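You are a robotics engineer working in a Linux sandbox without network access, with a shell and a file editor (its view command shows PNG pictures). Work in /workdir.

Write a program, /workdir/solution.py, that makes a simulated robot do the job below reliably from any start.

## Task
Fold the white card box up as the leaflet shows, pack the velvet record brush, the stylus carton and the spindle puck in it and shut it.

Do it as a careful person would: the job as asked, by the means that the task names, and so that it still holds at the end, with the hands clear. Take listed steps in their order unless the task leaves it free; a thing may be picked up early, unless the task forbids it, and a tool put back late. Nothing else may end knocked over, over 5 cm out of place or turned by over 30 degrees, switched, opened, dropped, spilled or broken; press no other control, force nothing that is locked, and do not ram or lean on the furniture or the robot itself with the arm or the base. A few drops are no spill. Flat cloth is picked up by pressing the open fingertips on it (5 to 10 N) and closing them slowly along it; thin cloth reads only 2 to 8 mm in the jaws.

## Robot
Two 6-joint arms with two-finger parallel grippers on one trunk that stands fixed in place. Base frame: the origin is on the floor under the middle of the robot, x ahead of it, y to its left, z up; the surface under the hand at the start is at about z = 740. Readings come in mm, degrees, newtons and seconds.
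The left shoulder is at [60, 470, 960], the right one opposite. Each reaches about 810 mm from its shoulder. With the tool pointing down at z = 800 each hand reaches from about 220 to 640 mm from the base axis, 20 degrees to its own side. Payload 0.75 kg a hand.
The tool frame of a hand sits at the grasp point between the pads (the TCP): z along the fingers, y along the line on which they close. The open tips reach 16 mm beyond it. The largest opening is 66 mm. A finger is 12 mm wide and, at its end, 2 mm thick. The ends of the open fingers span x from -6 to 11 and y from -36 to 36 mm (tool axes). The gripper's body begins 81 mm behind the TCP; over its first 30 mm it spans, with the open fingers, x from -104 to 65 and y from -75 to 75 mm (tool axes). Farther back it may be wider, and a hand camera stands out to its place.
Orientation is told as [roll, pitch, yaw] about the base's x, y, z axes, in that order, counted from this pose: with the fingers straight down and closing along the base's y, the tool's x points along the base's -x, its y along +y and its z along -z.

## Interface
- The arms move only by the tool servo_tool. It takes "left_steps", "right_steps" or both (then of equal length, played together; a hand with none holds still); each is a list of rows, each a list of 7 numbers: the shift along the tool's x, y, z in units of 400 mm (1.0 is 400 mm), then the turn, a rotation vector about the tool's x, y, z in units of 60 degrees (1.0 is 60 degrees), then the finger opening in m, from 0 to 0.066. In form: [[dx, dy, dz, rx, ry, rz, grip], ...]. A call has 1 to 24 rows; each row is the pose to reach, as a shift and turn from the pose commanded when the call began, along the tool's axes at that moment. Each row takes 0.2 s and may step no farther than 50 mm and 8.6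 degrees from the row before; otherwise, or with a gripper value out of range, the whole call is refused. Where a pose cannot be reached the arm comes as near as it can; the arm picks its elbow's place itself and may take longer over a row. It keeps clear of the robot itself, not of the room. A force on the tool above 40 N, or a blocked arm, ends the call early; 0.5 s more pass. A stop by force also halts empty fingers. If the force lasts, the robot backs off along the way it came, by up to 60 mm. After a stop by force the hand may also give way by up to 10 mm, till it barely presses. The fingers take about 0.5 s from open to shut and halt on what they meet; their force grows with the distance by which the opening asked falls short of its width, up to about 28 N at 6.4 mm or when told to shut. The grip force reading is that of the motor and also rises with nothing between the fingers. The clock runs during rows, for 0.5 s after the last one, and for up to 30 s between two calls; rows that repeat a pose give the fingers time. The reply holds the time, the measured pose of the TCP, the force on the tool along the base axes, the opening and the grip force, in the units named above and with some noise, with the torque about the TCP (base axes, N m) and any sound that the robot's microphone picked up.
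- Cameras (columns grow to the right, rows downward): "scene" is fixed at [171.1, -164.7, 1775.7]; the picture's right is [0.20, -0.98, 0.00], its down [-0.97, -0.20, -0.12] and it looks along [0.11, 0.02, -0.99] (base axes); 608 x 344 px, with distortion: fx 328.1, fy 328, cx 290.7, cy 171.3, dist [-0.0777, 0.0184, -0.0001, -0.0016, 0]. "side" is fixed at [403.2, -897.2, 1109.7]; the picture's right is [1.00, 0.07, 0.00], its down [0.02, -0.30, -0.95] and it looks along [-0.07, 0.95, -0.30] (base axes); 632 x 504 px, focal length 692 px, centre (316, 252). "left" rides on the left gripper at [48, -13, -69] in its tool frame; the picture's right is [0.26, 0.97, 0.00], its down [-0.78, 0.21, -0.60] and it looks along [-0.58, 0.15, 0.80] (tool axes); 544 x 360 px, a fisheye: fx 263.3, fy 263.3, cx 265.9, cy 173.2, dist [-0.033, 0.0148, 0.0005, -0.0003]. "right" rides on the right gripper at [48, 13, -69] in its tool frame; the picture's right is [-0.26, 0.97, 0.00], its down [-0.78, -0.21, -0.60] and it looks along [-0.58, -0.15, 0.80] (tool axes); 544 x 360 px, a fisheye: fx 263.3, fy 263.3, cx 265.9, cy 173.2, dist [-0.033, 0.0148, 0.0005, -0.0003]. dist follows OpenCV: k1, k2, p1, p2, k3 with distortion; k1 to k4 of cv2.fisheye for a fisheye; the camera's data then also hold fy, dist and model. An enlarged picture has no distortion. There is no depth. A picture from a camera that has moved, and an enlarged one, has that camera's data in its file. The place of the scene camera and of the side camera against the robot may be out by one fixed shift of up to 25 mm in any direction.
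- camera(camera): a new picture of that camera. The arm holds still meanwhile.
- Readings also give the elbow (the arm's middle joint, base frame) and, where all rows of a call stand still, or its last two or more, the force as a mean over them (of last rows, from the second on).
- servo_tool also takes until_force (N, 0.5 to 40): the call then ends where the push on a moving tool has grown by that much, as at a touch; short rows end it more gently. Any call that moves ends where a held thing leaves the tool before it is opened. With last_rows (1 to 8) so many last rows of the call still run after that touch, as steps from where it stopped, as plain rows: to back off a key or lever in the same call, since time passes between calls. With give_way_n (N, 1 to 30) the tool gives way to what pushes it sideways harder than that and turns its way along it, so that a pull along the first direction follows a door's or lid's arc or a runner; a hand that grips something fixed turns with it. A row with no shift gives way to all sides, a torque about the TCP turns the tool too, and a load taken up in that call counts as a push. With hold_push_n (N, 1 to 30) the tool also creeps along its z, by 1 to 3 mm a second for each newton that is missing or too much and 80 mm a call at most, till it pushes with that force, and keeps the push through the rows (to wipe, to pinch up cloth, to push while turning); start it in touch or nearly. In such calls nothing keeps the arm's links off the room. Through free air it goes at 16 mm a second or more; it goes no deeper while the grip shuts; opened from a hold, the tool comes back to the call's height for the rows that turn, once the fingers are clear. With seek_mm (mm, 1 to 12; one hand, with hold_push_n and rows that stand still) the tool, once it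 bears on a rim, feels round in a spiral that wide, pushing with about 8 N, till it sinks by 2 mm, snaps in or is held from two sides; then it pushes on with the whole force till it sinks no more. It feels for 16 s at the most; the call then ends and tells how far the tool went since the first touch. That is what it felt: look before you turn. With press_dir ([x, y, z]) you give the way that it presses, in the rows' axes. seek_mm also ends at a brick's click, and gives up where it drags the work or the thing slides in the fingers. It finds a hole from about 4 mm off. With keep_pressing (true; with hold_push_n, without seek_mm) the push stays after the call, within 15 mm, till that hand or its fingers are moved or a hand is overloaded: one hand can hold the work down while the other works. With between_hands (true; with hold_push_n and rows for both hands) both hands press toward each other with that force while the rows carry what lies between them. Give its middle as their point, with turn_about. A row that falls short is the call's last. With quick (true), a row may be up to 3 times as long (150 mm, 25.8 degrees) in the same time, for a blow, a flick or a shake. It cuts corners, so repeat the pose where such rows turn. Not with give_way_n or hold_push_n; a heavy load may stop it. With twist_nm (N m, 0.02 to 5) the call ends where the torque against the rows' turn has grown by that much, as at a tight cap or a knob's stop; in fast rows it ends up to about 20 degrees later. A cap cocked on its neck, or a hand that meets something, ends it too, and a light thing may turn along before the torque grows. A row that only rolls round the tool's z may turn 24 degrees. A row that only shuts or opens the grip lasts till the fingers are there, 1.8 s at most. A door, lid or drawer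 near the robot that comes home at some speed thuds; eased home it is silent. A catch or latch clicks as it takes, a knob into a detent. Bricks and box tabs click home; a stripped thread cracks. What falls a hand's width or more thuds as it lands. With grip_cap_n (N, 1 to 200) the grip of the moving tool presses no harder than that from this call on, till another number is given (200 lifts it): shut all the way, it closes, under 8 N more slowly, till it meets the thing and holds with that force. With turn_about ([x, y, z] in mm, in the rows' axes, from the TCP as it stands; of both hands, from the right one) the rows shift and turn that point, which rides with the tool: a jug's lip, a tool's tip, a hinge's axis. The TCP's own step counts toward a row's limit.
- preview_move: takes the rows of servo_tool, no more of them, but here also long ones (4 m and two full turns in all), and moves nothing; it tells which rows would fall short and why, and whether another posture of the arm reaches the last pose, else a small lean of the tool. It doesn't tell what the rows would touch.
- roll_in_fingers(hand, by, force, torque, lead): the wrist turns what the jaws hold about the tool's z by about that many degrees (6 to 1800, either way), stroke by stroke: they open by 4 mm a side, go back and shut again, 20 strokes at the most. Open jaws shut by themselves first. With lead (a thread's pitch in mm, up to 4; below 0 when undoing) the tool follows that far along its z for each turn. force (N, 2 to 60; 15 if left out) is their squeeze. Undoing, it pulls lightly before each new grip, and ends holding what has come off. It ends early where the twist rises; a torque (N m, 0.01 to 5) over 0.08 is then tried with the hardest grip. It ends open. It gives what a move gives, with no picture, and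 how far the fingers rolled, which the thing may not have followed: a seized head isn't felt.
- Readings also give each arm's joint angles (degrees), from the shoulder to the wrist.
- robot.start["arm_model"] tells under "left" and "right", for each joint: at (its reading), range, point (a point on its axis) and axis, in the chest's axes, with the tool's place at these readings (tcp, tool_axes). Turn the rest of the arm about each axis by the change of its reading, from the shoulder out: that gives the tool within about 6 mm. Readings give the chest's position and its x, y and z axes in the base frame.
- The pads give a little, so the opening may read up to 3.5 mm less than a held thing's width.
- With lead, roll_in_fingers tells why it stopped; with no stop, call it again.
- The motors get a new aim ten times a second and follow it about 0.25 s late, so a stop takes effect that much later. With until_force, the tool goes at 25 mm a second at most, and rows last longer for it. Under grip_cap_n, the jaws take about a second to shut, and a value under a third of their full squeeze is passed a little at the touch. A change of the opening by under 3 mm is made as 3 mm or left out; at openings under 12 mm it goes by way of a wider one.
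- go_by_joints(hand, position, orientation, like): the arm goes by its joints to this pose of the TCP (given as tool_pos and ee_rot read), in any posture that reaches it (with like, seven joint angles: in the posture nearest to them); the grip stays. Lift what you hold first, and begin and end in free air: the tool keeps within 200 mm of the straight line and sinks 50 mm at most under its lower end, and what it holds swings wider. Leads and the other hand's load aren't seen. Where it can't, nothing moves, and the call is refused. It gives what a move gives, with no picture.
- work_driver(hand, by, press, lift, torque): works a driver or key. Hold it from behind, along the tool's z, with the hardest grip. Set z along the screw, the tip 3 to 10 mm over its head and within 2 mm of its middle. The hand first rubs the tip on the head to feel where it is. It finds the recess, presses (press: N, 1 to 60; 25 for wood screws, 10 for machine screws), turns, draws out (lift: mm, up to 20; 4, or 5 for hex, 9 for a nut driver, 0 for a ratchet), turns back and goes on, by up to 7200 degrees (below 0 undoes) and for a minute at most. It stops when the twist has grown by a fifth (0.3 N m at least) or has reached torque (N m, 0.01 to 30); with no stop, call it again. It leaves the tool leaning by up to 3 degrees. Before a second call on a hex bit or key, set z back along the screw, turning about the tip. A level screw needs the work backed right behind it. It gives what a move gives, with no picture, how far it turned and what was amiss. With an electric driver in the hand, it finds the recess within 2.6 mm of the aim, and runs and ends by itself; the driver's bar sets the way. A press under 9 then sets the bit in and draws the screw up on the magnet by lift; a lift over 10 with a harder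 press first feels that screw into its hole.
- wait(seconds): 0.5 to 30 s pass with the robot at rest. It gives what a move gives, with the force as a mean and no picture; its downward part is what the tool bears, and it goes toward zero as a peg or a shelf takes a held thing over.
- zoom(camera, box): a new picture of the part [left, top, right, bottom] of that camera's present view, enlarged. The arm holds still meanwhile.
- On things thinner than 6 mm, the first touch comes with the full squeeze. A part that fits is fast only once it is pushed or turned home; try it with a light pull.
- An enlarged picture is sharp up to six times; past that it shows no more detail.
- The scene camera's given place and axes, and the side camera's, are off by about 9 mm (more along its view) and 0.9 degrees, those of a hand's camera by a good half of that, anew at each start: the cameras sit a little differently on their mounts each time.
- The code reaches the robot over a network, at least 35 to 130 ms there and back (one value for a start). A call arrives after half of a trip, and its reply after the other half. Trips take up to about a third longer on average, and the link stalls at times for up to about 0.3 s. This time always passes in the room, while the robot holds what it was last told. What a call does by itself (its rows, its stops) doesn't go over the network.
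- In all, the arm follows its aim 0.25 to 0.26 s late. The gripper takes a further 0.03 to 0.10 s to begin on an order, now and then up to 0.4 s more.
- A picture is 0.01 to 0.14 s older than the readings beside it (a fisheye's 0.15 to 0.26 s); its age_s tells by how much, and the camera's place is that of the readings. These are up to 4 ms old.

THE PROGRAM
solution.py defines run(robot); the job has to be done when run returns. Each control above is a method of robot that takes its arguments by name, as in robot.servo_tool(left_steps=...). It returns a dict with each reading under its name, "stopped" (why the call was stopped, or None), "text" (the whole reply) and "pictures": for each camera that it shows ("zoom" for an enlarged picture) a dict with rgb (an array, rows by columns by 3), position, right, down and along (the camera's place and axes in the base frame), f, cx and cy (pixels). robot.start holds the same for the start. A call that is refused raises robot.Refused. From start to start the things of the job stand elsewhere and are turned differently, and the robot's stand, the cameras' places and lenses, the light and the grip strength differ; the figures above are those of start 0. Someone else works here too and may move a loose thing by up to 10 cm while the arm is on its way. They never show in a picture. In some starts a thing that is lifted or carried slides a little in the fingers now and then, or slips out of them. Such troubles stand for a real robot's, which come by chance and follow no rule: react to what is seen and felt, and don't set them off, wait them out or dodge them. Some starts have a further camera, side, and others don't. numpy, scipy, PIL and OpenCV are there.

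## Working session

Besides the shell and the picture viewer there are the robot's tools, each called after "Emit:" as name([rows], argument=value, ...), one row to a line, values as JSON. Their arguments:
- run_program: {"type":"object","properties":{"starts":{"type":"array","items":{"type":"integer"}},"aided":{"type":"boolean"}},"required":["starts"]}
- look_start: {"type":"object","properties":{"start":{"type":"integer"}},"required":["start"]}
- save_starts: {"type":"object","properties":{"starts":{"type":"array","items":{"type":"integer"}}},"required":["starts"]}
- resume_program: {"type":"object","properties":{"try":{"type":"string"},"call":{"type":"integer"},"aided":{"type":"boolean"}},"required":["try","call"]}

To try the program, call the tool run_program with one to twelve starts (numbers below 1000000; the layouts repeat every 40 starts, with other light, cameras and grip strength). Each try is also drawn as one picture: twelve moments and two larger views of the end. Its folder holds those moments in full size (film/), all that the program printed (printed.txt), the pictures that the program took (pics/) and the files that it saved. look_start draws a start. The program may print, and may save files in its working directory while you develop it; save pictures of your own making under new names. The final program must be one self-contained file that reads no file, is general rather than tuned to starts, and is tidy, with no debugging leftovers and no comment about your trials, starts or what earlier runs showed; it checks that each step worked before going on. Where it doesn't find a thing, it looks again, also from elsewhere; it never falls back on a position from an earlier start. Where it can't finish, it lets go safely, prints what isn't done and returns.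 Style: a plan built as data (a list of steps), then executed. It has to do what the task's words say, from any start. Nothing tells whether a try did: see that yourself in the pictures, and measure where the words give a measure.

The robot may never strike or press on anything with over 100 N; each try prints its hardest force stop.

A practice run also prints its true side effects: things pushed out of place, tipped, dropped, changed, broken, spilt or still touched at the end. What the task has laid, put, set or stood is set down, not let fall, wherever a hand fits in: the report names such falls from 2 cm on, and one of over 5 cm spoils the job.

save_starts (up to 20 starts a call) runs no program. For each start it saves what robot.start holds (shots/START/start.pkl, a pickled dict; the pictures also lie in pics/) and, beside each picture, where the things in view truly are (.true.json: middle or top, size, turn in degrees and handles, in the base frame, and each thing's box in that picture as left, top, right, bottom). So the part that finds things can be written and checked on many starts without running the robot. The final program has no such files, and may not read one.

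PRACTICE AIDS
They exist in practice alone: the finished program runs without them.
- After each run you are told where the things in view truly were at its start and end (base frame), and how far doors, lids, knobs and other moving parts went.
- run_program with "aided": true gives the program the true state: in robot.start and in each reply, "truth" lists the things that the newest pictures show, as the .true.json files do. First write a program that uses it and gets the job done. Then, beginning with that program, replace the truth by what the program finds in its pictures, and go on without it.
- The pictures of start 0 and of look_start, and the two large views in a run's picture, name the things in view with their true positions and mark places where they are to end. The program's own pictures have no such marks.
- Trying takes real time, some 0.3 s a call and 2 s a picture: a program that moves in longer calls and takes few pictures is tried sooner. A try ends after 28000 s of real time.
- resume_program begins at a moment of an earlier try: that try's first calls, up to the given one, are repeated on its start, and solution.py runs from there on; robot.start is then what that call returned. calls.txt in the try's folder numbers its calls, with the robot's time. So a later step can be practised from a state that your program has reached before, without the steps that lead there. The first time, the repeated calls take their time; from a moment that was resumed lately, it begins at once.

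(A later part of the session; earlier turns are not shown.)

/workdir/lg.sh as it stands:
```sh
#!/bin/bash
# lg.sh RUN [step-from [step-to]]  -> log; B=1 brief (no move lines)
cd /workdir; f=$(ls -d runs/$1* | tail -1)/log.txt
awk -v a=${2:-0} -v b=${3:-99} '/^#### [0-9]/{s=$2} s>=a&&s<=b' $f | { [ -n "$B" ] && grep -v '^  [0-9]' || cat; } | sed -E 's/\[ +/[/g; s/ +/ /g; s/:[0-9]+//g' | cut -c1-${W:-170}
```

```bash
cd /workdir && cat src/c_box.py src/f_job.py
```

```text
# ---------------------------------------------------------------- the box

CARD = 3.0
WALL_TOP = 56.3                                     # height of the rolled front wall


@dataclass
class Panel:
    """A panel of the flat blank: its parent, the middle of its crease, the way it points from there."""
    parent: str
    crease: tuple
    heading: float
    outline: list

    @cached_property
    def flat(self):
        """Frame of the crease on the flat blank: x across the panel, y along the crease, z to the inside."""
        return Frame(np.array([*self.crease, CARD / 2]), Rz(self.heading))

    @cached_property
    def corners(self):
        return self.flat.local([(x, y, CARD / 2) for x, y in self.outline])

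    @cached_property
    def length(self):
        return self.corners[:, 0].max()


def mirrored(outline, sx=-1, sy=1):
    return [(sx * x, sy * y) for x, y in outline][::sx * sy]


def both_halves(outline):
    return outline + mirrored(outline)


SIDE = [(86.6, -79.1), (140, -79.1), (140, 79.1), (86.6, 79.1)]
EAR = [(89.8, 78.2), (137.8, 78.2), (137.8, 119), (127.7, 138.6), (89.8, 138.6)]
TAB = [(32, -196.5), (62.5, -196.5), (65, -193.4), (29.5, -193.4)]
WING = [(82, 141.5), (92, 143.5), (101, 150), (109, 159), (118, 173.5), (127.3, 191), (127.3, 264.3), (82, 281.4)]
PANELS = {
    "floor": Panel(None, (0, 0), 0, both_halves([(86.6, -81.6), (86.6, 81.6)])),
    "right side": Panel("floor", (86.6, 0), 0, SIDE),
    "left side": Panel("floor", (-86.6, 0), 180, mirrored(SIDE)),
    "right back ear": Panel("right side", (113.8, 78.2), 90, EAR),
    "left back ear": Panel("left side", (-113.8, 78.2), 90, mirrored(EAR)),
    "right front ear": Panel("right side", (113.8, -78.2), -90, mirrored(EAR, 1, -1)),
    "left front ear": Panel("left side", (-113.8, -78.2), -90, mirrored(EAR, -1, -1)),
    "front wall": Panel("floor", (0, -81.6), -90, both_halves([(88, -134.8), (88, -81.6)])),
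    "wall top": Panel("front wall", (0, -134.8), -90, both_halves([(84.2, -141.4), (84.2, -134.8)])),
    "inner wall": Panel("wall top", (0, -141.4), -90, both_halves([(81.2, -193.4), (84, -141.4)])),
    "right tab": Panel("inner wall", (47, -193.4), -90, TAB),
    "left tab": Panel("inner wall", (-47, -193.4), -90, mirrored(TAB)),
    "back wall": Panel("floor", (0, 81.6), 90, both_halves([(87, 81.6), (87, 134.6)])),
    "lid": Panel("back wall", (0, 134.6), 90, both_halves([(82.3, 134.6), (82.3, 288.8)])),
    "right wing": Panel("lid", (82, 228), 0, WING),
    "left wing": Panel("lid", (-82, 228), 180, mirrored(WING)),
    "flap": Panel("lid", (0, 288.8), 90, both_halves([(77.3, 288.8), (65.8, 333.4)])),
}
CREASES = [name for name, panel in PANELS.items() if panel.parent and not name.endswith("tab")]


def carried_by(*names):
    """These panels and all that hang on them."""
    found = []
    for name, panel in PANELS.items():
        if name in names or panel.parent in found:
            found.append(name)
    return found


class Solid:
    """A panel as a convex slab with white faces and dark cut edges, and points along its rims."""

    def __init__(self, name):
        panel = PANELS[name]
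        creases = [other.flat for other in PANELS.values() if other.parent == name] + [panel.flat] * bool(panel.parent)
        normals, limits, white, rims = [Z, -Z], [CARD / 2] * 2, [True] * 2, []
        for a, b in zip(panel.corners, np.roll(panel.corners, -1, 0)):
            along, length = unit(b - a), np.linalg.norm(b - a)
            folded = any(abs(crease.local(panel.flat((a + b) / 2))[0]) < 1.2 for crease in creases)
            normals.append(np.cross(along, Z))
            limits.append(normals[-1] @ a)
            white.append(folded)
            for s in np.linspace(3, length - 3, int(length / 6) * (length > 8)):
                rims += [[*(a + along * s + Z * z), *along, 0.9 if folded else 0.4] for z in (CARD / 2, -CARD / 2)]
        self.normals, self.limits, self.white, self.rims = map(np.array, (normals, limits, white, rims))

    def strike(self, origin, rays, up, shut):
        """How far each ray goes before it meets the slab, and whether it meets bright card there.

        Faces that overhang lie in the shade, and so does the inside of a box that is nearly shut.
        """
        slope = rays @ self.normals.T
        far = (self.limits - self.normals @ origin) / np.where(slope == 0, 1e-12, slope)
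        entry = np.where(slope < 0, far, -np.inf)
        meets = (entry.max(1) < np.where(slope >= 0, far, np.inf).min(1)) & (entry.max(1) > 0)
        bright = self.white & (self.normals @ up > -0.1)
        bright[0] &= not shut
        return np.where(meets, entry.max(1), np.inf), bright[entry.argmax(1)]


SOLIDS = {name: Solid(name) for name in PANELS}


class Box:
    """The box at a place (x, y, yaw) with its creases folded by the given angles."""

    def __init__(self, place=(0, 0, 0), angle=()):
        self.place = np.array(place, float)
        self.angle = {**dict.fromkeys(PANELS, 0.0), **dict(angle)}
        self.frame = on_table(*place)
        self.panels = {}

    @property
    def gape(self):
        """How far the lid stands open."""
        return 180 - self.angle["back wall"] - self.angle["lid"]

    def folded(self, angle):
        return Box(self.place, {**self.angle, **angle})

    def moved(self, place):
        return Box(place, self.angle)

    def crease(self, name):
        """Frame of a panel's crease, with x where the panel would lie if it were not folded."""
        panel = PANELS[name]
        if not panel.parent:
            return self.frame.child(panel.flat.origin, panel.flat.axes)
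        parent = PANELS[panel.parent].flat
        return self.panel(panel.parent).child(parent.local(panel.flat.origin), parent.axes.T @ panel.flat.axes)

    def panel(self, name):
        if name not in self.panels:
            self.panels[name] = self.crease(name).child(np.zeros(3), Ry(-self.angle[name]))
        return self.panels[name]

    def corners(self):
        return np.vstack([self.panel(name)(panel.corners) for name, panel in PANELS.items()])

    def rims(self):
        return np.vstack([self.panel(name)(solid.rims[::2, :3]) for name, solid in SOLIDS.items()])

    def strike(self, origin, rays):
        """How far each ray goes before it meets the box, and whether it meets white card there."""
        nearest, white = np.full(len(rays), np.inf), np.zeros(len(rays), bool)
        for name, solid in SOLIDS.items():
            panel = self.panel(name)
            far, pale = solid.strike(panel.local(origin), rays @ panel.axes, panel.axes[2], self.gape < 38)
            white = np.where(far < nearest, pale, white)
            nearest = np.minimum(far, nearest)
        return nearest, white



# ---------------------------------------------------------------- looking and moving about

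HOME = {"left": Aim(np.array([330.0, 430, 990]), DOWN, WIDE), "right": Aim(np.array([330.0, -430, 990]), DOWN, WIDE)}
CAMERA = {"left": Frame(np.array([48.0, -13, -69]), unit([-0.52, 0.13, 0.85])),
          "right": Frame(np.array([48.0, 13, -69]), unit([-0.52, -0.13, 0.85]))}
# searches for the box, as passes of (reach, swing, step)
IN_PLACE, NEAR_BY, FAR_OFF = [(0, 0, 1)], [(18, 6, 3)], [(120, 24, 8), (12, 5, 3)]
ANYWHERE, ANY_WAY_ROUND = [(260, 56, 10), (16, 6, 4)], [(260, 180, 12), (16, 6, 4)]
# windows, in pixels, within which a camera that is not yet calibrated may show an edge
ROUGH, ROUGHER = (12, 7, 4, 3, 3), (36, 24, 15, 9, 5, 3, 3)


def other(hand):
    return HANDS[hand == "left"]


def fingertip(point, axes, span=0.0):
    """The fingers with their lowest corner at a point."""
    return Aim(point, axes, span, corner=float(np.clip(-axes[2, 0] * 30, -1, 1)))


def leaning(hand, point, lean):
    """A turn that leans a tool at this point back toward its shoulder."""
    return turn(np.cross(unit((point - SHOULDER[hand]) * [1, 1, 0]), Z) * lean)


def gaze(hand, target, axes, distance):
    """The aim from which the hand's camera has the target between its open fingers."""
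    return Aim(target - axes @ (CAMERA[hand].origin + CAMERA[hand].axes * distance - TIP), axes, WIDE)


def lookout(hand, box):
    """Where a hand that has nothing else to do watches the box from."""
    frame = on_table(*np.clip(box.place, (330, -30, 0), (410, 110, 0)))
    if hand == "right":
        return Aim(frame(0, -270, 150), Rz(90) @ DOWN, WIDE)
    return Aim(frame(0, 310, 245), Rz(-90) @ DOWN, WIDE)


def apart(place, another):
    """By how much two places differ, at about a hand's breadth from their middle."""
    return np.linalg.norm((np.asarray(place) - another) * [1, 1, 1.5])


class Job:
    """The robot with all that it has found out."""

    def __init__(self, robot):
        self.robot = robot
        self.arms = Arms(robot)
        self.tracker = Tracker()
        self.items = make_items()
        self.room = None
        self.calibrated = set()
        self.locked = set()             # creases that the front wall holds fast
        self.bends = Counter()          # how often each crease has been bent as far as the fingers take it

    @property
    def box(self):
        return self.tracker.box

    def enough(self, crease, angle):
        """The angle at which a crease counts as folded: a little less once further bending has not helped."""
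        return angle - 2 * np.clip(self.bends[crease] - 1, 0, 2)

    def trust(self, tracker):
        self.tracker = tracker
        for hand in HANDS:
            self.arms[hand].offsets = tracker.offsets(hand)

    def shoot(self, camera):
        picture = self.robot.camera(camera=camera)["pictures"][camera]
        view = View(camera, picture, self.arms[camera].q if camera in HANDS else None)
        self.tracker.aim_view(view)
        if camera not in HANDS:
            view.behind_arms = view.silhouette([body for hand in HANDS for body in self.arms[hand].bodies()], 6)
        return view

    def overview(self):
        """The table as the scene camera shows it; each arm swings aside for a picture of what it hides."""
        self.go_home()
        view = self.shoot("scene")
        for hand in HANDS:
            self.travel(hand, replace(HOME[hand], point=HOME[hand].point * [0.9, 0.15, 1]))
            view = view.filled_from(self.shoot("scene"))
            self.travel(hand, HOME[hand])
        return view

    def match(self, views, ranges, searches, windows=(7, 4, 3, 3)):
        """Fit the box to the views, after ever wider searches for its place. Returns whether it fits.

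        Each of the ranges names creases that have moved, with the least and the most that their angles may be.
        """
        moved = carried_by(*(name for group in ranges for name in group))
        for search in searches:
            trial = deepcopy(self.tracker)
            for name in CREASES:
                trial.loosen(name, 1.5 * (abs(self.box.angle[name]) > 4 and name not in self.locked))
            for reach, swing, step in search:
                trial.hunt(views, reach, swing, step, [name for name in PANELS if name not in moved])
            for group in ranges:
                trial.scan(views, group)
            panel, fits = trial.fit(views, windows)
            if fits.sum() >= 45 and fits.mean() > 0.7 and all((fits[panel == name] - 0.45).sum() > -4 for name in moved):
                self.trust(trial)
                return True
        return False

    def look(self, *hands, ranges=(), held=False):
        """Find the box, and the angles of some creases within their ranges, with the hands' cameras."""
        views = [self.shoot(hand) for hand in hands]
        if not self.match(views, ranges, [IN_PLACE] * held + [NEAR_BY, FAR_OFF]):
            raise Trouble("the box is not seen where it should be")
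        return views

    def watch(self, *hands):
        for hand in hands:
            self.travel(hand, lookout(hand, self.box))

    def look_again(self, ranges=()):
        """Find the box from the lookouts, if need be after a search of the whole table."""
        self.watch(*HANDS)
        with suppress(Trouble):
            return self.look(*HANDS, ranges=ranges)
        self.match([self.overview()], ranges, [FAR_OFF, ANYWHERE, ANY_WAY_ROUND])
        self.watch(*HANDS)
        return self.look(*HANDS, ranges=ranges)

    def obstacles(self, but=None):
        """Points on the box and on the things that lie about."""
        tops = [item.outline() + Z * (item.level + item.size[2])
                for item in self.items if item is not but and item.place is not None]
        return np.vstack([self.box.rims(), *tops])

    def leeway(self, hand, hull, wrist):
        """How far a hand stays within its reach, off the robot and off the leaflet; also for many poses at once."""
        plate = np.maximum(hull[..., 0] - PLATE_FRONT, hull[..., 2] - PLATE_TOP) - 25
        pillar = np.linalg.norm((hull - SHOULDER[hand])[..., :2], axis=-1) - 150
        return np.minimum(reach_to_spare(hand, wrist), np.min([plate, pillar, self.room.leaflet_gap(hull) - 8], axis=0).min(-1))

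    def possible(self, hand, aim, spare=0.0):
        if self.leeway(hand, aim.hull, aim.wrist) < spare or aim.hull[2:, 2].min() < TABLE + 20:
            return False
        q = self.arms[hand].solve(aim)
        return q is not None and q[4] > 12

    def travel(self, hand, aim):
        """Go up, across and down to an aim in free air, no higher than what stands in the way asks for."""
        arm = self.arms[hand]
        if arm.adrift and arm.tool(TIP)[2] > TABLE + 75:
            self.arms.anchor(hand)
        start = arm.aim.seen_as(aim)
        if np.linalg.norm(start.point - aim.point) + np.linalg.norm(turn_of(start.axes.T @ aim.axes)) < 1:
            return
        obstacles = self.obstacles() if self.room else np.zeros((0, 3))

        def clear(q):
            tool = forward(hand, q + arm.offsets)
            pose = Aim(tool(TIP), tool.axes, aim.span)
            return (pose.hull[:, 2].min() > TABLE + 30 and pose.gap(obstacles) > 10
                    and (not self.room or self.leeway(hand, pose.hull, pose.wrist) > -8))

        for height in TABLE + np.array([40, 80, 120, 160, 210, 260]):
            up, over = arm.lifted(arm.aim, height), arm.lifted(aim, height)
            across = arm.sweep(up, over)
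            if all(clear(q) for q, _ in across):
                down = arm.line([aim], 25, 6, over) if np.linalg.norm(over.point - aim.point) > 1 else []
                return self.arms.fly(hand, arm.line([up], 25, 6) + across + down)
        raise Trouble(f"the {hand} hand finds no way to {aim.point.round()}")

    def go_home(self):
        for hand in HANDS:
            self.travel(hand, HOME[hand])

    def hover(self, hand, aim, height=95.0):
        """Go high over an aim, and open the fingers so that the camera sees past them."""
        self.travel(hand, self.arms[hand].lifted(Aim(aim.tool(TIP), aim.axes, WIDE), TABLE + height))

    def approach(self, hand, aim, *watchers, height=95.0):
        """Go over an aim, and make sure that the box has stayed where it was."""
        before, start = self.box.place, self.arms[hand].tool.origin
        self.hover(hand, aim, height)
        if np.linalg.norm(self.arms[hand].tool.origin - start) > 45:
            self.look(hand, *watchers)
        if apart(before, self.box.place) > 15:
            raise Trouble("the box has been moved")

    def press(self, hand, aim, force, flat=True):
        """Come straight down on the aim and press there; flat: on card that lies on the table."""
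        arms, arm = self.arms, self.arms[hand]
        self.travel(hand, aim.moved(6 * Z))
        arms.settle(hand)
        arms.move(hand, aim, aim.moved(0, push=-force * Z), step=3)
        if abs(arm.now(aim).point[2] - aim.point[2]) > 5:
            raise Trouble(f"the {hand} hand has not come down on what it should press")
        if flat:
            self.tracker.touch(hand, arm.q, aim.offset, aim.point[2])
            self.trust(self.tracker)
        arm.adopt()

    def let_go(self, *hands, shifts=(25 * Z,)):
        """Ease the push of the hands and take them away."""
        eased = {hand: self.arms[hand].aim.moved(0, push=np.zeros(3)) for hand in hands}
        self.arms.move_both({hand: [aim, *map(aim.moved, shifts)] for hand, aim in eased.items()}, 15)
        for hand in hands:
            self.arms[hand].bias[:] = 0

    def withdraw(self, hand):
        """Whatever a hand was at: open fingers let go and rise, shut ones are drawn back first."""
        arm = self.arms[hand]
        arm.bias[:] = 0
        now = arm.now()
        if now.point[2] < TABLE + 140:
            if now.span < 3:
                aims = [now, arm.lifted(now.moved(-30 * now.axes[:, 2]), 0)]
            else:
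                lower = now.seen_as(replace(now, finger=-np.clip(10 * now.axes[2, 1], -1, 1)))
                aims = [replace(lower, span=min(now.span + 12, WIDE))] * 3
            with suppress(Trouble):
                self.arms.move(hand, *aims, arm.lifted(aims[-1], TABLE + 100), step=12, grip_cap_n=200)

    def recover(self):
        for hand in sorted(HANDS, key=lambda hand: -self.arms[hand].aim.push[2]):
            self.withdraw(hand)


# ---------------------------------------------------------------- steps, and the first of them

class Step:
    """A step of the plan. It is tried until done() holds, with the box where the hands can take up its poses()."""

    title = ""
    station = None      # where the box lies best for it
    ranges = ()         # the creases that it moves, with the angles at which a try that breaks off may leave them

    def poses(self, box):
        """The poses, as (hand, aim), that the step takes up round a box."""
        return []

    def done(self, job):
        raise NotImplementedError

    def do(self, job):
        raise NotImplementedError


class Survey(Step):
    title = "find the blank, the table's edges and the leaflet"

    def done(self, job):
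        return job.room is not None

    def hand_finds(self, job, hand):
        job.travel(hand, gaze(hand, job.box.frame.origin, Rz(90 if hand == "right" else -90) @ DOWN, 400))
        view = job.shoot(hand)
        job.go_home()
        return job.match([view], (), [ANYWHERE, ANY_WAY_ROUND], ROUGHER)

    def do(self, job):
        view = job.overview()
        job.tracker.expect("place", (380, 110, 0), (300, 300, 90))
        if not (job.match([view], (), [ANYWHERE, ANY_WAY_ROUND], ROUGH) or any(self.hand_finds(job, hand) for hand in HANDS)):
            raise Trouble("the blank is not seen")
        job.tracker.expect("scene", 0, [16] * 3 + [0.8] * 3)
        job.tracker.loosen("place", (22, 22, 1.5))
        job.tracker.aim_view(view)
        job.room = Room(view, job.box)


@dataclass
class Calibrate(Step):
    """Learn the errors of an arm's joints and of its camera from varied views of the flat blank."""
    hand: str

    @property
    def title(self):
        return f"calibrate the {self.hand} hand"

    def done(self, job):
        return self.hand in job.calibrated

    def options(self, job):
        hand, side, leans = self.hand, 1 if self.hand == "left" else -1, (-30, 0, 30)
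        for y, yaw, rx, ry, far in product(30 + side * np.array([0, 130, 260]), range(-135, 136, 45), leans, leans, (250, 330, 430)):
            aim = gaze(hand, job.box.frame(0, y, 0), turn([rx, ry, 0]) @ Rz(yaw) @ DOWN, far)
            steep = (aim.axes @ CAMERA[hand].axes)[2] < -0.6
            free = (aim.hull.min(0) > [PLATE_FRONT + 40, -np.inf, TABLE + 85]).all() and aim.point[1] * side > -150
            if steep and free and job.possible(hand, aim, 20):
                yield job.arms[hand].solve(aim) * [2, 2, 2, 1, 1, 0.4], far, aim

    def do(self, job):
        hand, options, tried, good = self.hand, list(self.options(job)), [], 0

        def worth(option):
            posture, far, aim = option
            if not tried:
                return -abs(far - 330) - 400 * (1 + aim.axes[2, 2]) - 0.3 * np.linalg.norm(aim.point - HOME[hand].point)
            return min(np.linalg.norm(posture - old) for old in tried) - 0.2 * far

        job.go_home()
        while good < 6 and len(tried) < min(10, len(options)):
            posture, _, aim = max(options, key=worth)
            tried.append(posture)
            with suppress(Trouble):
                job.travel(hand, aim)
                good += job.match([job.shoot(hand)], (), [[], [(120, 18, 8)]], ROUGHER if good < 3 else ROUGH)
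        job.go_home()
        if good < 3:
            raise Trouble(f"the {hand} hand's camera does not make out the blank")
        job.calibrated.add(hand)
```

```bash
cd /workdir && cat src/j_lid.py src/k_plan.py
```

```text
# ---------------------------------------------------------------- the back wall and the lid

LID_RANGES = [{"back wall": (0, 93), "lid": (0, 99)}]
LID_OPEN, LID_DOWN = [{"back wall": (24, 60), "lid": (6, 57)}], [{"back wall": (78, 93), "lid": (66, 99)}]


def hook(box):
    """The right hand hooked over the front wall's top, where it keeps the box from sliding or tipping."""
    return Aim(box.frame(0, -76, WALL_TOP), box.frame.axes @ Rx(48) @ DOWN, 14, 1)


def unhook(job):
    axes = job.box.frame.axes
    job.let_go("right", shifts=(axes @ [0, -10, 8], axes @ [0, -55, 20]))


def lid_point(box, wall, lid, radius, x=0.0):
    """Where a finger's end lies on the lid's outside, at some radius from its crease."""
    return box.folded({"back wall": wall, "lid": lid}).panel("lid")(radius, -x, -CARD / 2) + 1.2 * box.frame.axes[:, 1]


def behind_lid(box, wall, lid, radius, lean=48, span=0.0):
    """The left hand behind the lid: under its far end as long as that lies flatter than the finger's back."""
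    face, length = 115 - lean, PANELS["lid"].length
    point = lid_point(box, wall, lid, radius)
    if wall + lid < face:
        point = lid_point(box, wall, lid, length) - (length - radius) * box.frame.axes @ [0, cosd(face), sind(face)]
    return Aim(np.maximum(point, [-np.inf, -np.inf, TABLE + 4]), box.frame.axes @ Rx(-lean) @ DOWN, span, -1)


class BackWall(Step):
    """Bend the back wall and the lid up from behind. Let go, they sink half way back and leave the box open."""

    title = "fold the back wall and the lid up"
    station = MAIN_STATION
    ranges = LID_RANGES
    RISE = [(6, 24, 129), (13, 32, 130), (20, 42, 132), (26, 52, 135), (24, 54, 70)]    # wall, lid, finger's radius
    PUSH = [(wall, max(68 - wall, 0), -6) for wall in (8, 18, 30, 42, 55, 68, 82, 98)]

    def poses(self, box):
        aims = [behind_lid(box, 0, 0, 154).moved(45 * Y), behind_lid(box, *self.PUSH[-1])]
        return [("left", aim) for aim in aims] + [("right", hook(box))] + Shut().poses(box)

    def done(self, job):
        return job.box.angle["back wall"] > 28

    def do(self, job):
        arms = job.arms
        job.watch("left")
        hold_down(job, "right", hook, 12, flat=False)
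        job.look("left")
        if job.box.angle["back wall"] + job.box.angle["lid"] < 9:
            self.lift_end(job)
            job.watch("left")
            job.look("left", ranges=[{"back wall": (0, 9), "lid": (0, 27)}])
        box = job.box
        back = box.frame.axes[:, 1]
        under = behind_lid(box, box.angle["back wall"], box.angle["lid"], 127)
        job.travel("left", under.moved(55 * back))
        rise = [stage for stage in self.RISE if sum(stage[:2]) > min(box.angle["back wall"] + box.angle["lid"], 75)]
        push = [behind_lid(box, *stage) for stage in self.PUSH]
        arms.move("left", under, *(behind_lid(box, *stage) for stage in rise), push[0].moved(9 * back), step=12)
        arms.move("left", *push, step=6, rest=10)
        arms.move("left", *push[:2:-1], push[3].moved(110 * back + 10 * Z), step=12)
        unhook(job)
        job.watch(*HANDS)
        job.look(*HANDS, ranges=LID_OPEN)

    @staticmethod
    def lift_end(job):
        arms, box = job.arms, job.box
        back, under = box.frame.axes[:, 1], behind_lid(box, 0, 0, 154)
        job.travel("left", under.moved(45 * back))
        arms.settle("left")
        arms.move("left", under.moved(2 * back), step=6)
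        arms.move("left", *(behind_lid(box, 0, lid, 154) for lid in (5, 10, 20, 30, 42)), behind_lid(box, 6, 48, 154), step=8)
        arms.move("left", *(behind_lid(box, 0, lid, 154) for lid in (42, 30, 20)),
                  behind_lid(box, 0, 20, 154).moved(25 * back), step=10)


@dataclass
class Pack(Step):
    index: int
    station = MAIN_STATION

    @property
    def title(self):
        return f"pack the {make_items()[self.index].name}"

    def poses(self, box):
        return Shut().poses(box)

    def done(self, job):
        item = job.items[self.index]
        return item.place is not None and self.clearance(job, item.place) > 1

    def clearance(self, job, place):
        """How far the item, at a place, keeps inside the walls and the flap's way, and off what has been packed."""
        item = job.items[self.index]
        inside = ([85, 72] - abs(job.box.frame.local(item.outline(place))[:, :2])).min()
        return min([inside] + [item.gap(packed, place) for packed in job.items[:self.index]])

    def do(self, job):
        item = job.items[self.index]
        job.watch(*HANDS)
        job.look(*HANDS)
        box = job.box
        shifts = sorted(product(range(-18, 19, 6), (0, -4, 4, 12, 24, 48, 72)), key=np.linalg.norm)
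        targets = [(*box.frame(*np.add(item.berth[:2], shift), 0)[:2], box.place[2] + item.berth[2]) for shift in shifts]
        try:
            move_item(job, item, [target for target in targets if self.clearance(job, target) > 6], CARD)
        except NoGrip:
            if item.level:
                drag(job, item, targets[0])
            else:
                park(job, item, [box.place])


class Shut(Step):
    """The left hand brings the lid over, the right one bends the flap in behind the front wall."""

    title = "shut the lid"
    station = MAIN_STATION
    ranges = LID_RANGES
    TUCK = [(25.5, 70, 2), (25.5, 85, 3), (25.5, 100, 3.5), (24, 112, 4), (18, 110, 4), (13.5, 106, 4)]   # gape, flap, push

    @staticmethod
    def on_flap(box, gape, flap, push=0.0):
        point = box.folded({"back wall": 90, "lid": 90 - gape, "flap": flap}).panel("flap")(30, 0, -CARD / 2)
        axes = box.frame.axes
        return Aim(point - 1.2 * axes[:, 1], axes @ Rx(35) @ DOWN, finger=1,
                   push=push * axes @ [0, sind(flap - gape), -cosd(flap - gape)])

    @staticmethod
    def flush(box):
        """One finger on the front wall's top, the other on the lid."""
        return Aim(box.frame(0, -78, WALL_TOP), box.frame.axes @ DOWN, 20, -1)

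    def poses(self, box):
        left = [behind_lid(box, wall, lid, 48, 42, 60) for wall, lid in ((41, 28), (90, 63))]
        right = [hook(box), self.on_flap(box, 25, 55), self.flush(box), Aim(box.frame(0, 0, 70), DOWN, 30)]
        return [("left", aim) for aim in left] + [("right", aim) for aim in right]

    def done(self, job):
        return job.box.gape < 5 and job.box.angle["back wall"] > 82

    def do(self, job):
        job.watch(*HANDS)
        job.look(*HANDS)
        if job.box.gape > 14:
            self.bring_over(job)
            self.tuck(job)
            job.watch(*HANDS)
            job.look(*HANDS, ranges=LID_DOWN)
        if 2.5 < job.box.gape <= 14:
            job.press("right", self.flush(job.box), 10, flat=False)
            job.let_go("right")
            job.watch("right")
            job.look(*HANDS, ranges=LID_DOWN)

    @staticmethod
    def bring_over(job):
        arms = job.arms
        hold_down(job, "right", hook, 12, flat=False)
        job.look("left")
        box = job.box

        def behind(wall, lid, radius=48):
            return replace(behind_lid(box, wall, lid, radius, 42, 60), point=lid_point(box, wall, lid, radius))

        touch = behind(box.angle["back wall"], box.angle["lid"], 30)
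        job.travel("left", touch.moved(box.frame.axes @ [0, 110, 10]))
        arms.move("left", touch, step=12)
        stages = [(wall, max(lid, box.angle["lid"] + 5), radius)
                  for wall, lid, radius in ((60, 28, 31), (75, 32, 33), (89, 40, 36), (90, 48, 43), (90, 55, 48))]
        arms.move("left", *(behind(*stage) for stage in stages), step=6)
        unhook(job)
        arms.move("left", behind(90, 63), step=4)
        job.tracker.expect("back wall", 89, 3)
        job.tracker.expect("lid", 63, 5)
        job.watch("right")
        job.look("right", ranges=[{"lid": (45, 80)}])

    def tuck(self, job):
        arms, box = job.arms, job.box
        tip = arms["left"].now(arms["left"].aim).point
        radius, x = box.panel("lid").local(tip)[0] + 1, box.frame.local(tip)[0]
        y, z = box.frame.local(lid_point(box, 90, 67, radius))[1:]
        span = np.hypot(83.3 - y, z - 42)

        def on_lid(gape, ahead=0.0, down=2.0, play=0.0):
            """One finger on the lid, the other behind the back wall."""
            point = lid_point(box, 90, 90 - gape, radius, x)
            lean = np.degrees(np.arccos(min((83.3 + play - box.frame.local(point)[1]) / span, 1)))
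            return Aim(point, box.frame.axes @ Rx(-lean) @ DOWN, span, -1, push=box.frame.axes @ [0, -ahead, -down])

        arms.move("left", on_lid(25), step=3, swing=2)
        job.look("right", ranges=[{"lid": (55, 82)}])
        box = job.box
        back = box.frame.axes[:, 1]
        touch = self.on_flap(box, box.gape, box.angle["flap"])
        job.travel("right", touch.moved(-25 * back + 5 * Z))
        arms.settle("right")
        arms.move("right", touch, step=5)
        for gape, flap, push in self.TUCK:
            arms.move_both({"left": [on_lid(gape, push, 2 + 0.6 * push)], "right": [self.on_flap(box, gape, flap, push)]}, 4, rest=2)
        off = self.on_flap(box, *self.TUCK[-1][:2]).moved(-14 * back + 2 * Z)
        arms.move_both({"left": [on_lid(12, 1, 5)], "right": [off]}, 4, rest=2)
        arms.move("right", off.moved(-30 * back + 30 * Z))
        for gape, down in ((8, 6), (6, 6)):
            arms.move("left", on_lid(gape, 1, down, 1.5), step=4, swing=2)
        arms.move("left", arms["left"].aim.moved(6 * Z + 2 * back, push=np.zeros(3)), step=2)
        arms.move("left", arms["left"].aim.moved(60 * Z + 30 * back), step=10)


# ---------------------------------------------------------------- the plan

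PLAN = [
    Survey(),
    Calibrate("left"),
    Calibrate("right"),
    MakeRoom(),
    Pinch("right side", rest=89, bend=138, squeeze=155, along=45, station=SIDE_STATION),
    Pinch("left side", rest=89, bend=138, squeeze=156, flip=-1, along=-58, station=SIDE_STATION),
    Ear("right front ear", rest=82, bend=158),
    Ear("left front ear", rest=82, bend=158),
    Ear("right back ear", rest=91, bend=167),
    Ear("left back ear", rest=91, bend=167),
    Curl("inner wall", rest=9, bend=60, flip=-1, along=-5),
    FrontWall(),
    Pinch("right wing", rest=90, bend=165, squeeze=159, deep=31),
    Pinch("left wing", rest=90, bend=165, squeeze=159, deep=31, flip=-1),
    Pinch("flap", rest=50, bend=103),
    BackWall(),
    Pack(0),
    Pack(1),
    Pack(2),
    Shut(),
]
TRIES = 6


def carry_out(job, step):
    """Try a step until it is seen to be done. After a try that fails, let go and find the box again."""
    for attempt in range(TRIES):
        try:
            if attempt:
                job.recover()
                if len(job.calibrated) == len(HANDS):
                    job.look_again(step.ranges)
            if not step.done(job):
                if step.station:
                    bring(job, step)
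                step.do(job)
            if step.done(job):
                return True
        except (Trouble, job.robot.Refused) as trouble:
            print(f"While trying to {step.title}: {trouble}")
    return False


def run(robot):
    job = Job(robot)
    job.recover()
    for number, step in enumerate(PLAN):
        if not carry_out(job, step):
            print("Not done: " + "; ".join(later.title for later in PLAN[number:]) + ".")
            break
    else:
        print("The box is folded, packed and shut.")
    with suppress(Trouble, robot.Refused):
        job.recover()
        job.go_home()
```

```bash
cd /workdir && ./lg.sh 094_start137 15 16 | cut -c1-260 | head -120
```

```text
#### 15 fold the back wall and the lid up call 563 t=1263.7
 564 travel<watch l [7.9 310.8 246.8] e [-0.5 0.7 1.8] F [-1 0 -5] o65.9/0.1 
 565 travel<hover r [-0.6 -80.3 119.8] e [-0.6 0.4 -0.2] F [-8 -5 2] o65.5/0.1 
* 567 look<approach r+l ok 368/406 at [422.4 -7.7 3.9] d[-1.6 -0.7 -1.1] WT=86(-6~0.2) IW=94(+5~0.2)
 568 travel<press r [-1.3 -76. 59.7] e [-1.3 -0. -2.6] F [-3 -3 4] o13.3/0.0 
 569 press<hold_down r [-0.3 -73.6 56.6] e [-0.3 2.4 0.3] F [2 2 12] o15.2/3.7 box=(425,-6,742,5,0)
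* 570 look<do l ok 250/279 at [423. -6.9 4. ] d[-2. -0.9 -1. ] WT=86(-6~0.2) IW=94(+5~0.2)
 572 travel<lift_end l [0.4 336.3 5.5] e [0.4 1.4 1.5] F [-7 0 4] o0.0/19.3 WT=81.8 IW=97.4
 573 lift_end<do l [0. 292.9 4. ] e [0. 1. -0.] F [-6 3 5] o0.0/19.2 FL=62.5
 574 lift_end<do l [0.9 228.5 131.6] e [0.9 1.2 0.9] F [-3 2 -7] o0.0/18.9 box=(425,-8,742,5,0) LID=36.1 FL=57.4
 575 lift_end<do l [-1.2 306.4 53.1] e [-1.2 0.3 0.4] F [8 -1 -8] o0.0/18.9 LID=12.2
 577 travel<watch l [9.8 310.3 245.8] e [1.2 0.2 0.8] F [2 0 -5] o65.9/0.0 
* 578 look<do l ok 208/234 at [423.1 -9.4 3.7] d[-1.9 -1.4 -0.3] WT=86(-4~0.2) IW=94(+3~0.2) BW=-0(+0~1.7) LID=12(-0~2.2)
 580 travel<do l [2.4 333. 5.7] e [2.4 1.8 -1.9] F [-5 1 5] o0.0/19.4 
 582 do l [0.6 145.1 4.4] e [0.6 1.6 0.4] F [-6 5 6] o0.0/19.2 WT=85.0 BW=12.0 IW=94.2 LID=62.6
 584 do l [3.5 78.6 54.4] e [3.5 0.8 6.1] F [-9 14 10] o0.0/18.9 box=(427,-10,741,3,0) BW=90.6 RBE=94.3 LBE=94.3 LID=35.6
 585 do l [-2.1 233. 40.5] e [-2.1 1.6 -0.3] F [8 -2 -8] o0.0/18.9 BW=44.3
 586 let_go<unhook r [-0.1 -129.7 76.4] e [0.5 -2.8 -0.2] F [11 4 -7] o15.2/5.0 box=(431,-62,768,4,3) RBE=92.6 LBE=92.9
 588 travel<watch l [7.6 310.8 244.5] e [0.9 0.6 -0.5] F [1 -1 -6] o65.9/0.0 
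 589 travel<watch r [-30.3 -268.9 150.1] e [0.1 -0.3 0.1] F [1 -1 -6] o65.5/0.0 box=(428,-62,741,6,0) LID=33.4
* 591 look<do l+r ok 235/279 at [425. -64.5 4.9] d[-3. -2.5 -1.1] BW=48(-4~1.9) LID=22(+11~2.7) FL=60(-2~1.7)
#### 16 pack the velvet record brush call 591 t=1342.6
 592 travel<watch l [13.4 344.8 245.7] e [-1.2 0.3 0.7] F [-9 6 -4] o65.9/0.0 
 593 travel<watch r [-34.5 -233.5 150. ] e [0.6 -0.1 -0. ] F [12 5 0] o65.5/0.1 
* 595 look<do l+r ok 205/224 at [425.4 -64.5 4.8] d[-2.6 -2.5 -1.2] BW=46(-2~1.8) LID=25(+8~2.5) FL=61(-4~1.8)
> grip velvet record brush 0 0 0 [510.1 -316.5 -88.6] -> [423.7 -44.5 4.8] 0.0s
 597 travel<hover r [64.3 -248.1 84.9] e [0.5 0.1 -0.1] F [-13 -3 1] o65.5/0.0 
+ 598 sight<pick_up r brush (array([509.9, -316. , -88.7]), np.float64(0.0), array([-5.1, -6. , -0.7]))
 599 travel<pick_up r [64. -257.6 27.7] e [0.8 0.1 0.7] F [1 1 4] o49.6/0.1 
 600 pick_up<move_item r [62.5 -258.3 4.6] e [-0.7 -0.6 -0.4] F [2 0 3] o49.6/0.0 
 601 pick_up<move_item r [62. -258.5 3.5] e [-1.2 -0.8 -1.5] F [-1 1 7] o29.2/9.2 brush=(512,-310,750,92,0)
 603 move_item<do r [-1.2 20.9 69.4] e [-1.2 0.9 -0.8] F [-12 -13 1] o29.2/9.0 brush=(422,-42,816,-174,1) BW=40.9
* 604 move_item<do l ok 63/65 at [428. -67.2 5.6] d[-0. -5.2 -0.4] BW=45(-4~1.7) LID=26(+7~2.7) FL=62(-4~1.9)
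 605 set_down<move_item r [-3.4 23.1 16.5] e [-1.4 0.1 0.5] F [2 2 4] o29.2/9.2 brush=(422,-43,764,-174,1)
 606 set_down<move_item r [-4. 22.6 6.9] e [-1.9 -0.4 -0.1] F [0 0 3] o29.2/9.4 brush=(421,-43,754,-174,1)
 607 set_down<move_item r [-4. 22.4 6.8] e [-1.9 -0.6 -1.2] F [0 -1 -1] o40.3/0.1 
 608 set_down<move_item r [-4.2 24. 80.7] e [-2.1 1. 0.7] F [-1 0 -6] o40.3/0.0 
 609 travel<hover r [-11.8 22.1 88.6] e [0.3 -1.1 0.6] F [15 14 -2] o65.9/0.1 
+ 610 sight<set_down r brush (array([417.8, -46.1, 4.9]), np.float64(3.0), array([-3.2, -3.1, -1.1]))
```

```bash
cd /workdir && cat src/h_station.py && cat dev/dbg.py dev/go.py
```

```text
# ---------------------------------------------------------------- sliding the box to where the hands reach it

SIDE_STATION, MAIN_STATION = (408, 70, 3), (400, 2, 2)
STATIONS = np.array(list(product(range(340, 441, 4), range(-34, 111, 4), range(-9, 22, 3))), float)
FLAT_AREA = [(140, -139), (88, -197), (45, -275)]       # half widths and front ends, of the blank and the hand before it
WALLED_AREA = [(90, -100)]


def placed(places, points):
    """Where points given round a box at the origin lie for each of many places of the box."""
    c, s, (x, y, z) = cosd(places[:, 2:]), sind(places[:, 2:]), np.atleast_2d(points).T
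    return np.dstack([places[:, :1] + c * x - s * y, places[:, 1:2] + s * x + c * y, z + 0 * c])


def work_gap(job, places, points):
    """How far points keep out of the area that the work needs, for the worst of some places of the box."""
    local = np.array([on_table(*place).local(points) for place in places])
    area = WALLED_AREA if job.locked else FLAT_AREA
    return np.min([np.maximum(abs(local[..., 0]) - half, front - local[..., 1]) for half, front in area], axis=(0, 1))


def margins(job, steps, places):
    """How much room some steps have to spare with the box at each of the places."""
    box, room = job.box.moved((0, 0, 0)), job.room
    gaps = [room.leaflet_gap(placed(places, box.corners())).min(1) - 8,
            room.edge_gap(placed(places, box.frame(PANELS["floor"].corners))).min(1)]
    for hand, aim in (pose for step in steps for pose in step.poses(box)):
        gaps.append(job.leeway(hand, placed(places, aim.hull), placed(places, aim.wrist)[:, 0]))
    return np.min(gaps, axis=0)


def best_station(job, step):
    """The place for the box at which the step has most room, if it can be with the next ones too, and that room."""
    spare = margins(job, [step], STATIONS)
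    good = np.flatnonzero(spare >= min(spare.max() - 2, 7))
    ahead = margins(job, [later for later in PLAN[PLAN.index(step):] if later.station == step.station], STATIONS[good])
    off = np.linalg.norm((STATIONS[good] - step.station) * [1, 1, 2], axis=1)
    best = good[(np.minimum(spare[good], 12) + np.clip(ahead, -5, 10) - 0.1 * off).argmax()]
    return STATIONS[best], spare[best]


def in_the_way(job, item, places):
    return not item.level and work_gap(job, places, item.outline()).min() < 12


def park(job, item, places):
    """Set an item down within easy reach, clear of the box at all these places."""
    spots = np.array(list(product(range(270, 600, 15), range(-480, -120, 15), (0, 45, 90, 135))), float)
    moves = np.linalg.norm(spots[:, :2] - item.place[:2], axis=1)
    reach = np.linalg.norm(spots[:, :2] - SHOULDER["right"][:2], axis=1)
    foot, berth = (placed(spots, item.outline((0, 0, 0), room)) for room in ((0, 0), (8, 24)))
    gaps = [work_gap(job, places, foot).min(1) - 25, job.room.edge_gap(foot).min(1) - 12,
            job.room.leaflet_gap(berth).min(1) - 30]
    for another in job.items:
        if another is not item and another.place is not None:
            edges = another.outline(room=(4, 12))[::2, :2]
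            gaps.append(np.linalg.norm(berth[:, ::2, None, :2] - edges, axis=3).min((1, 2)) - 8)
            gaps.append(np.linalg.norm(spots[:, :2] - another.place[:2], axis=1) - 70)
    spare = np.min(gaps, axis=0)
    cost = moves + 1.5 * (np.maximum(350 - spots[:, 0], 0) + np.maximum(reach - 480, 0)) - 8 * np.minimum(spare, 15)
    ranked = (spots[i] for i in np.argsort(cost + 1000 * (spare < 0)) if spare[i] > -8 and moves[i] > 20)
    targets = list(islice((spot for spot in ranked if handy(job, item, spot, 10)), 40))
    if not targets:
        raise Trouble(f"there is no room to set the {item.name} aside")
    for _ in range(3):
        try:
            return move_item(job, item, targets)
        except NoGrip:
            drag(job, item, targets[0])


def slide_contacts(job, hand, target):
    """Aims at which the shut fingers can press on flat card and stay on it while the box goes to the target."""
    box, obstacles, found = job.box, job.obstacles(), []
    ends = [Box(place).frame for place in (box.place, target)]
    for name, y, wide in (("lid", 235, 55), ("lid", 175, 55), ("back wall", 108, 55), ("floor", 45, 45), ("floor", 0, 45),
                          ("floor", -45, 45), ("front wall", -108, 60), ("inner wall", -168, 60)):
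        if box.panel(name).axes[2, 2] < cosd(5) or box.panel(name).origin[2] > TABLE + 5:
            continue
        for x in (0, -wide, wide):
            points = [end(x, y, CARD) for end in ends]
            for lean in (0, 10, -10, 20, -20, 30):
                aims = [fingertip(point, leaning(hand, points[0], lean) @ DOWN) for point in points]
                if (all(job.possible(hand, aim, 3) and job.room.edge_gap(aim.point) > 12 for aim in aims)
                        and aims[0].gap(obstacles[obstacles[:, 2] > TABLE + 8]) > 6):
                    found.append((abs(lean) + abs(x) / 10, aims))
                    break
    return found


def slide(job, target):
    """Press on the card with both hands and slide it to the target; with one alone it cannot be turned."""
    arms, start = job.arms, job.box.place
    contacts = {hand: slide_contacts(job, hand, target) for hand in HANDS}
    choices = []
    for (cost, left), (more, right) in product(*contacts.values()):
        spread = left[0].point[1] - right[0].point[1]
        if spread > 100 and min(min(a.gap(b.hull), b.gap(a.hull)) for a, b in zip(left, right)) > 25:
            choices.append((cost + more - 0.15 * min(spread, 300), {"left": left[0], "right": right[0]}))
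    if not choices:
        target = np.r_[start[:2] + unit(target[:2] - start[:2]) * min(np.linalg.norm(target[:2] - start[:2]), 80), start[2]]
        choices = [(cost, {hand: aims[0]}) for hand in HANDS for cost, aims in slide_contacts(job, hand, target)]
    if not choices:
        raise Trouble("no hand can slide the box")
    aims = min(choices, key=lambda choice: choice[0])[1]
    for hand in HANDS:
        if hand in aims:
            job.hover(hand, aims[hand], 110)
        else:
            job.travel(hand, HOME[hand])
    job.look(*aims)
    if apart(start, job.box.place) > 15:
        raise Trouble("the box has been moved")
    for hand, aim in aims.items():
        job.press(hand, aim, 14)
    frames = [on_table(*place) for place in np.linspace(job.box.place, target, int(apart(start, target) / 7) + 2)]
    paths = {}
    for hand in aims:
        held = arms[hand].aim
        points = np.array([frame(frames[0].local(held.point)) for frame in frames])
        paths[hand] = [replace(held, point=point, push=held.push + 6 * unit(way))
                       for point, way in zip(points, np.gradient(points, axis=0))]
    arms.move_both(paths, 20, rest=2)
    short = {hand: (path[-1].point - arms[hand].now(path[-1]).point) * [1, 1, 0] for hand, path in paths.items()}
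    if max(map(np.linalg.norm, short.values())) > 2.5:
        arms.move_both({hand: [path[-1].moved(np.clip(short[hand], -15, 15))] for hand, path in paths.items()}, 4, rest=2)
    job.tracker.expect("place", target, (8, 8, 3))
    job.let_go(*aims)
    for hand in aims:
        job.hover(hand, arms[hand].aim, 130)
    job.look(*aims)


def bring(job, step):
    """Slide the box, if need be, to where the step can be done, and clear away what lies in the way."""
    for _ in range(6):
        here = job.box.place
        spare = margins(job, [step], here[None])[0] if apart(here, step.station) < 90 else -np.inf
        target, best = (here, spare) if spare >= 0 else best_station(job, step)
        stays = spare >= min(0, best - 4)
        places = [here] if stays else np.linspace(here, target, 6)
        blocking = [item for item in job.items if item.place is not None and in_the_way(job, item, places)]
        if blocking:
            job.travel("left", HOME["left"])
            park(job, blocking[0], [*places, MAIN_STATION])
        elif stays:
            return
        else:
            slide(job, target)
    raise Trouble("the box does not get to where the hands reach it")


class MakeRoom(Step):
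    """Set aside what lies where the blank is to be folded, or where the hand could not take it upright later."""

    title = "make room for folding"

    def places(self, job):
        stations = [best_station(job, next(step for step in PLAN if step.station == station))[0]
                    for station in (SIDE_STATION, MAIN_STATION)]
        return [*np.linspace(job.box.place, stations[0], 6), *stations]

    def awkward(self, job):
        places = self.places(job)
        return [item for item in job.items if in_the_way(job, item, places) or not handy(job, item, item.place, 3)]

    def done(self, job):
        return all(item.place is not None for item in job.items) and not self.awkward(job)

    def do(self, job):
        take_stock(job)
        for item in job.items:
            if item.place is None:
                spot(job, item)
        for item in sorted(self.awkward(job), key=lambda item: item.place[1]):
            park(job, item, self.places(job))

# ======== DEV ========
import builtins, pickle, json, time, io, sys, base64, zlib
np.set_printoptions(precision=1,suppress=True,linewidth=200)
def print(*a,**k):
    with open('log.txt','a') as f: builtins.print(*a,**k,file=f)
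SHORT={'right side':'RS','left side':'LS','right front ear':'RFE','left front ear':'LFE','right back ear':'RBE','left back ear':'LBE','front wall':'FW','wall top':'WT','inner wall':'IW','back wall':'BW','lid':'LID','right lid wing':'RW','left lid wing':'LW','lid flap':'FL'}
LONG={'RW':'right wing','LW':'left wing','FL':'flap',**{v:k for k,v in SHORT.items() if v not in('RW','LW','FL')}}
ABBR={v:k for k,v in LONG.items()}
TRUTH={}; SHOWN={}; G=dict(job=None,t=0,rec=[],keep=True)
def tru(r):
    for t in r.get('truth',[]):
        n=t['name'].replace('white card box ','')
        if n in SHORT: TRUTH[SHORT[n]]=t['now']
        elif n=='white card box': TRUTH['box']=tuple(int(v) for v in (*t['centre'],t['yaw'],t['tilt']))
        elif 'centre' in t: TRUTH[n.split()[-1]]=tuple(int(v) for v in (*t['centre'],t['yaw'],t['tilt']))
def news():
    new={k:v for k,v in TRUTH.items() if (max(abs(np.subtract(v,SHOWN.get(k,0)))[:3])>1 if isinstance(v,tuple) else abs(v-SHOWN.get(k,0))>.9)}
    SHOWN.update(new); return ' '.join(f'{k}={v}'.replace(' ','') for k,v in new.items())
def caller():
    f=sys._getframe(2); o=[]
    while f and f.f_code.co_name not in('run','carry_out'):
        if f.f_code.co_name not in('play','move','move_both','fly','stay','g','w','<listcomp>','dev_play','split_play'): o.append(f'{f.f_code.co_name}:{f.f_lineno}')
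        f=f.f_back
    return '<'.join(o[:2])
class Counted:
    def __init__(s,robot,n=0): s.r=robot; s.n=n; s.start=robot.start; s.Refused=robot.Refused
    def __getattr__(s,k):
        if k in('r','n'): raise AttributeError(k)
        f=getattr(s.r,k)
        def g(**kw):
            out=f(**kw); s.n+=1; tru(out); G['t']=out.get('time_s',G['t'])
            for key in out:
                if key=='heard' or 'out of reach' in key or (key=='stopped' and out[key]): print('!!',key,str(out[key])[:200])
            return out
        return g
_play=Arms.play
def dev_play(s,paths,*a,**k):
    try: _play(s,paths,*a,**k)
    finally:
        F=G['job'].box.frame
        for h in paths:
            m=s[h]; n=m.now(m.aim); print(f"  {s.robot.n} {caller()} {h[0]}",F.local(n.point),'e',F.axes.T@(n.point-m.aim.point),'F',(F.axes.T@m.force).round().astype(int),f'o{m.opening}/{m.squeeze}',news())
Arms.play=dev_play
_match=Job.match
def dev_match(s,views,ranges,searches,*a):
    if G['keep']: G['rec'].append(dict(n=s.robot.n,state=s.tracker.state.copy(),doubt=s.tracker.doubt.copy(),views=[(v.camera,v.lens,v.q) for v in views],behind=[v.behind_arms.astype(bool) if v.camera=='scene' else None for v in views],args=(ranges,searches,*a),truth=dict(TRUTH)))
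    ok=_match(s,views,ranges,searches,*a); b=s.box; T=s.tracker
    o=f"* {s.robot.n} {caller()} {'+'.join(v.camera[0] for v in views)} {'ok' if ok else 'FAIL'} {G['fit']} at {b.place}"
    if 'box' in TRUTH: o+=f" d{b.place-np.array(TRUTH['box'])[[0,1,3]]}"
    for n in CREASES:
        t=TRUTH.get(ABBR[n],b.angle[n])
        if any(n in g for g in ranges) or abs(t-b.angle[n])>2: o+=f" {ABBR[n]}={b.angle[n]:.0f}({t-b.angle[n]:+.0f}~{T.spread(n)[0]:.1f})"
    print(o); return ok
Job.match=dev_match
_fit=Tracker.fit
def dev_fit(s,*a):
    p,ok=_fit(s,*a); G['fit']=f'{ok.sum()}/{len(ok)}'; return p,ok
Tracker.fit=dev_fit
class Pk(pickle.Pickler):
    def persistent_id(s,o):
        if isinstance(o,Counted): return 'robot'
        n=getattr(o,'__name__',None)
        if isinstance(n,str) and globals().get(n) is o: return n
def checkpoint(job,name):
    b=io.BytesIO(); room=job.room
    if room: room.chart.rgb=room.chart.points=room.chart.pale=room.chart.seen=None; room.gap=room.gap.round()
    Pk(b).dump((job,dict(TRUTH))); open(f'cp_{name}.pkl','wb').write(pickle.dumps(dict(n=job.robot.n,z=zlib.compress(b.getvalue()))))
def start(robot):
    tru(robot.start)
    if STATE is None: job=Job(Counted(robot))
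    else:
        st=pickle.loads(base64.b64decode(STATE)); r=Counted(robot,st['n'])
        class Un(pickle.Unpickler):
            def persistent_load(s,k): return r if k=='robot' else globals()[k]
        job,t=Un(io.BytesIO(zlib.decompress(st['z']))).load(); TRUTH.update(t); tru(robot.start); news()
    G['job']=job; return job
_notice=notice
def notice(job,item,view,*a):
    ok=_notice(job,item,view,*a); t=TRUTH.get(item.name.split()[-1]); p=item.place
    print(f"+ {job.robot.n} {caller()} {view.camera[0]} {item.name.split()[-1]}",(p,item.level,t and np.r_[p[:2]-t[:2],wrap(p[2]-t[3],180)]) if ok else 'not seen'); return ok
_best=best_station
_slide=slide
def slide(job,target): print('> slide',job.box.place,'->',target); _slide(job,target)
_cg=choose_grip
def choose_grip(*a):
    t=time.time(); g,tg=_cg(*a); print('> grip',g.item.name,g.turned,g.roll,g.pitch,g.item.place,'->',tg,f'{time.time()-t:.1f}s'); return g,tg
def dump(): pickle.dump(G['rec'],open('rec.pkl','wb'))
import traceback
def run(robot):
    job=start(robot); first=G.get('first',0)
    try:
        if STATE is None: job.recover()
        elif STALE:
            job.arms.take(robot.start); job.robot.n=STALE
            for m in job.arms.arm.values(): m.aim=m.now(); m.halted(); m.rebase()
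            job.recover(); job.look_again(PLAN[job.next].ranges)
        for i,step in enumerate(PLAN):
            if i<getattr(job,'next',0): continue
            if i>LAST: break
            print(f'#### {i} {step.title} call {job.robot.n} t={G["t"]}')
            ok=carry_out(job,step)
            if not ok: print('#### FAILED',i); break
            job.next=i+1; checkpoint(job,str(i))
        else:
            job.recover(); job.go_home(); job.arms.wait(5); job.shoot('scene'); print('#### ALL DONE',news(),TRUTH)
    except Exception: print(traceback.format_exc()[-1500:])
    finally: dump()
```

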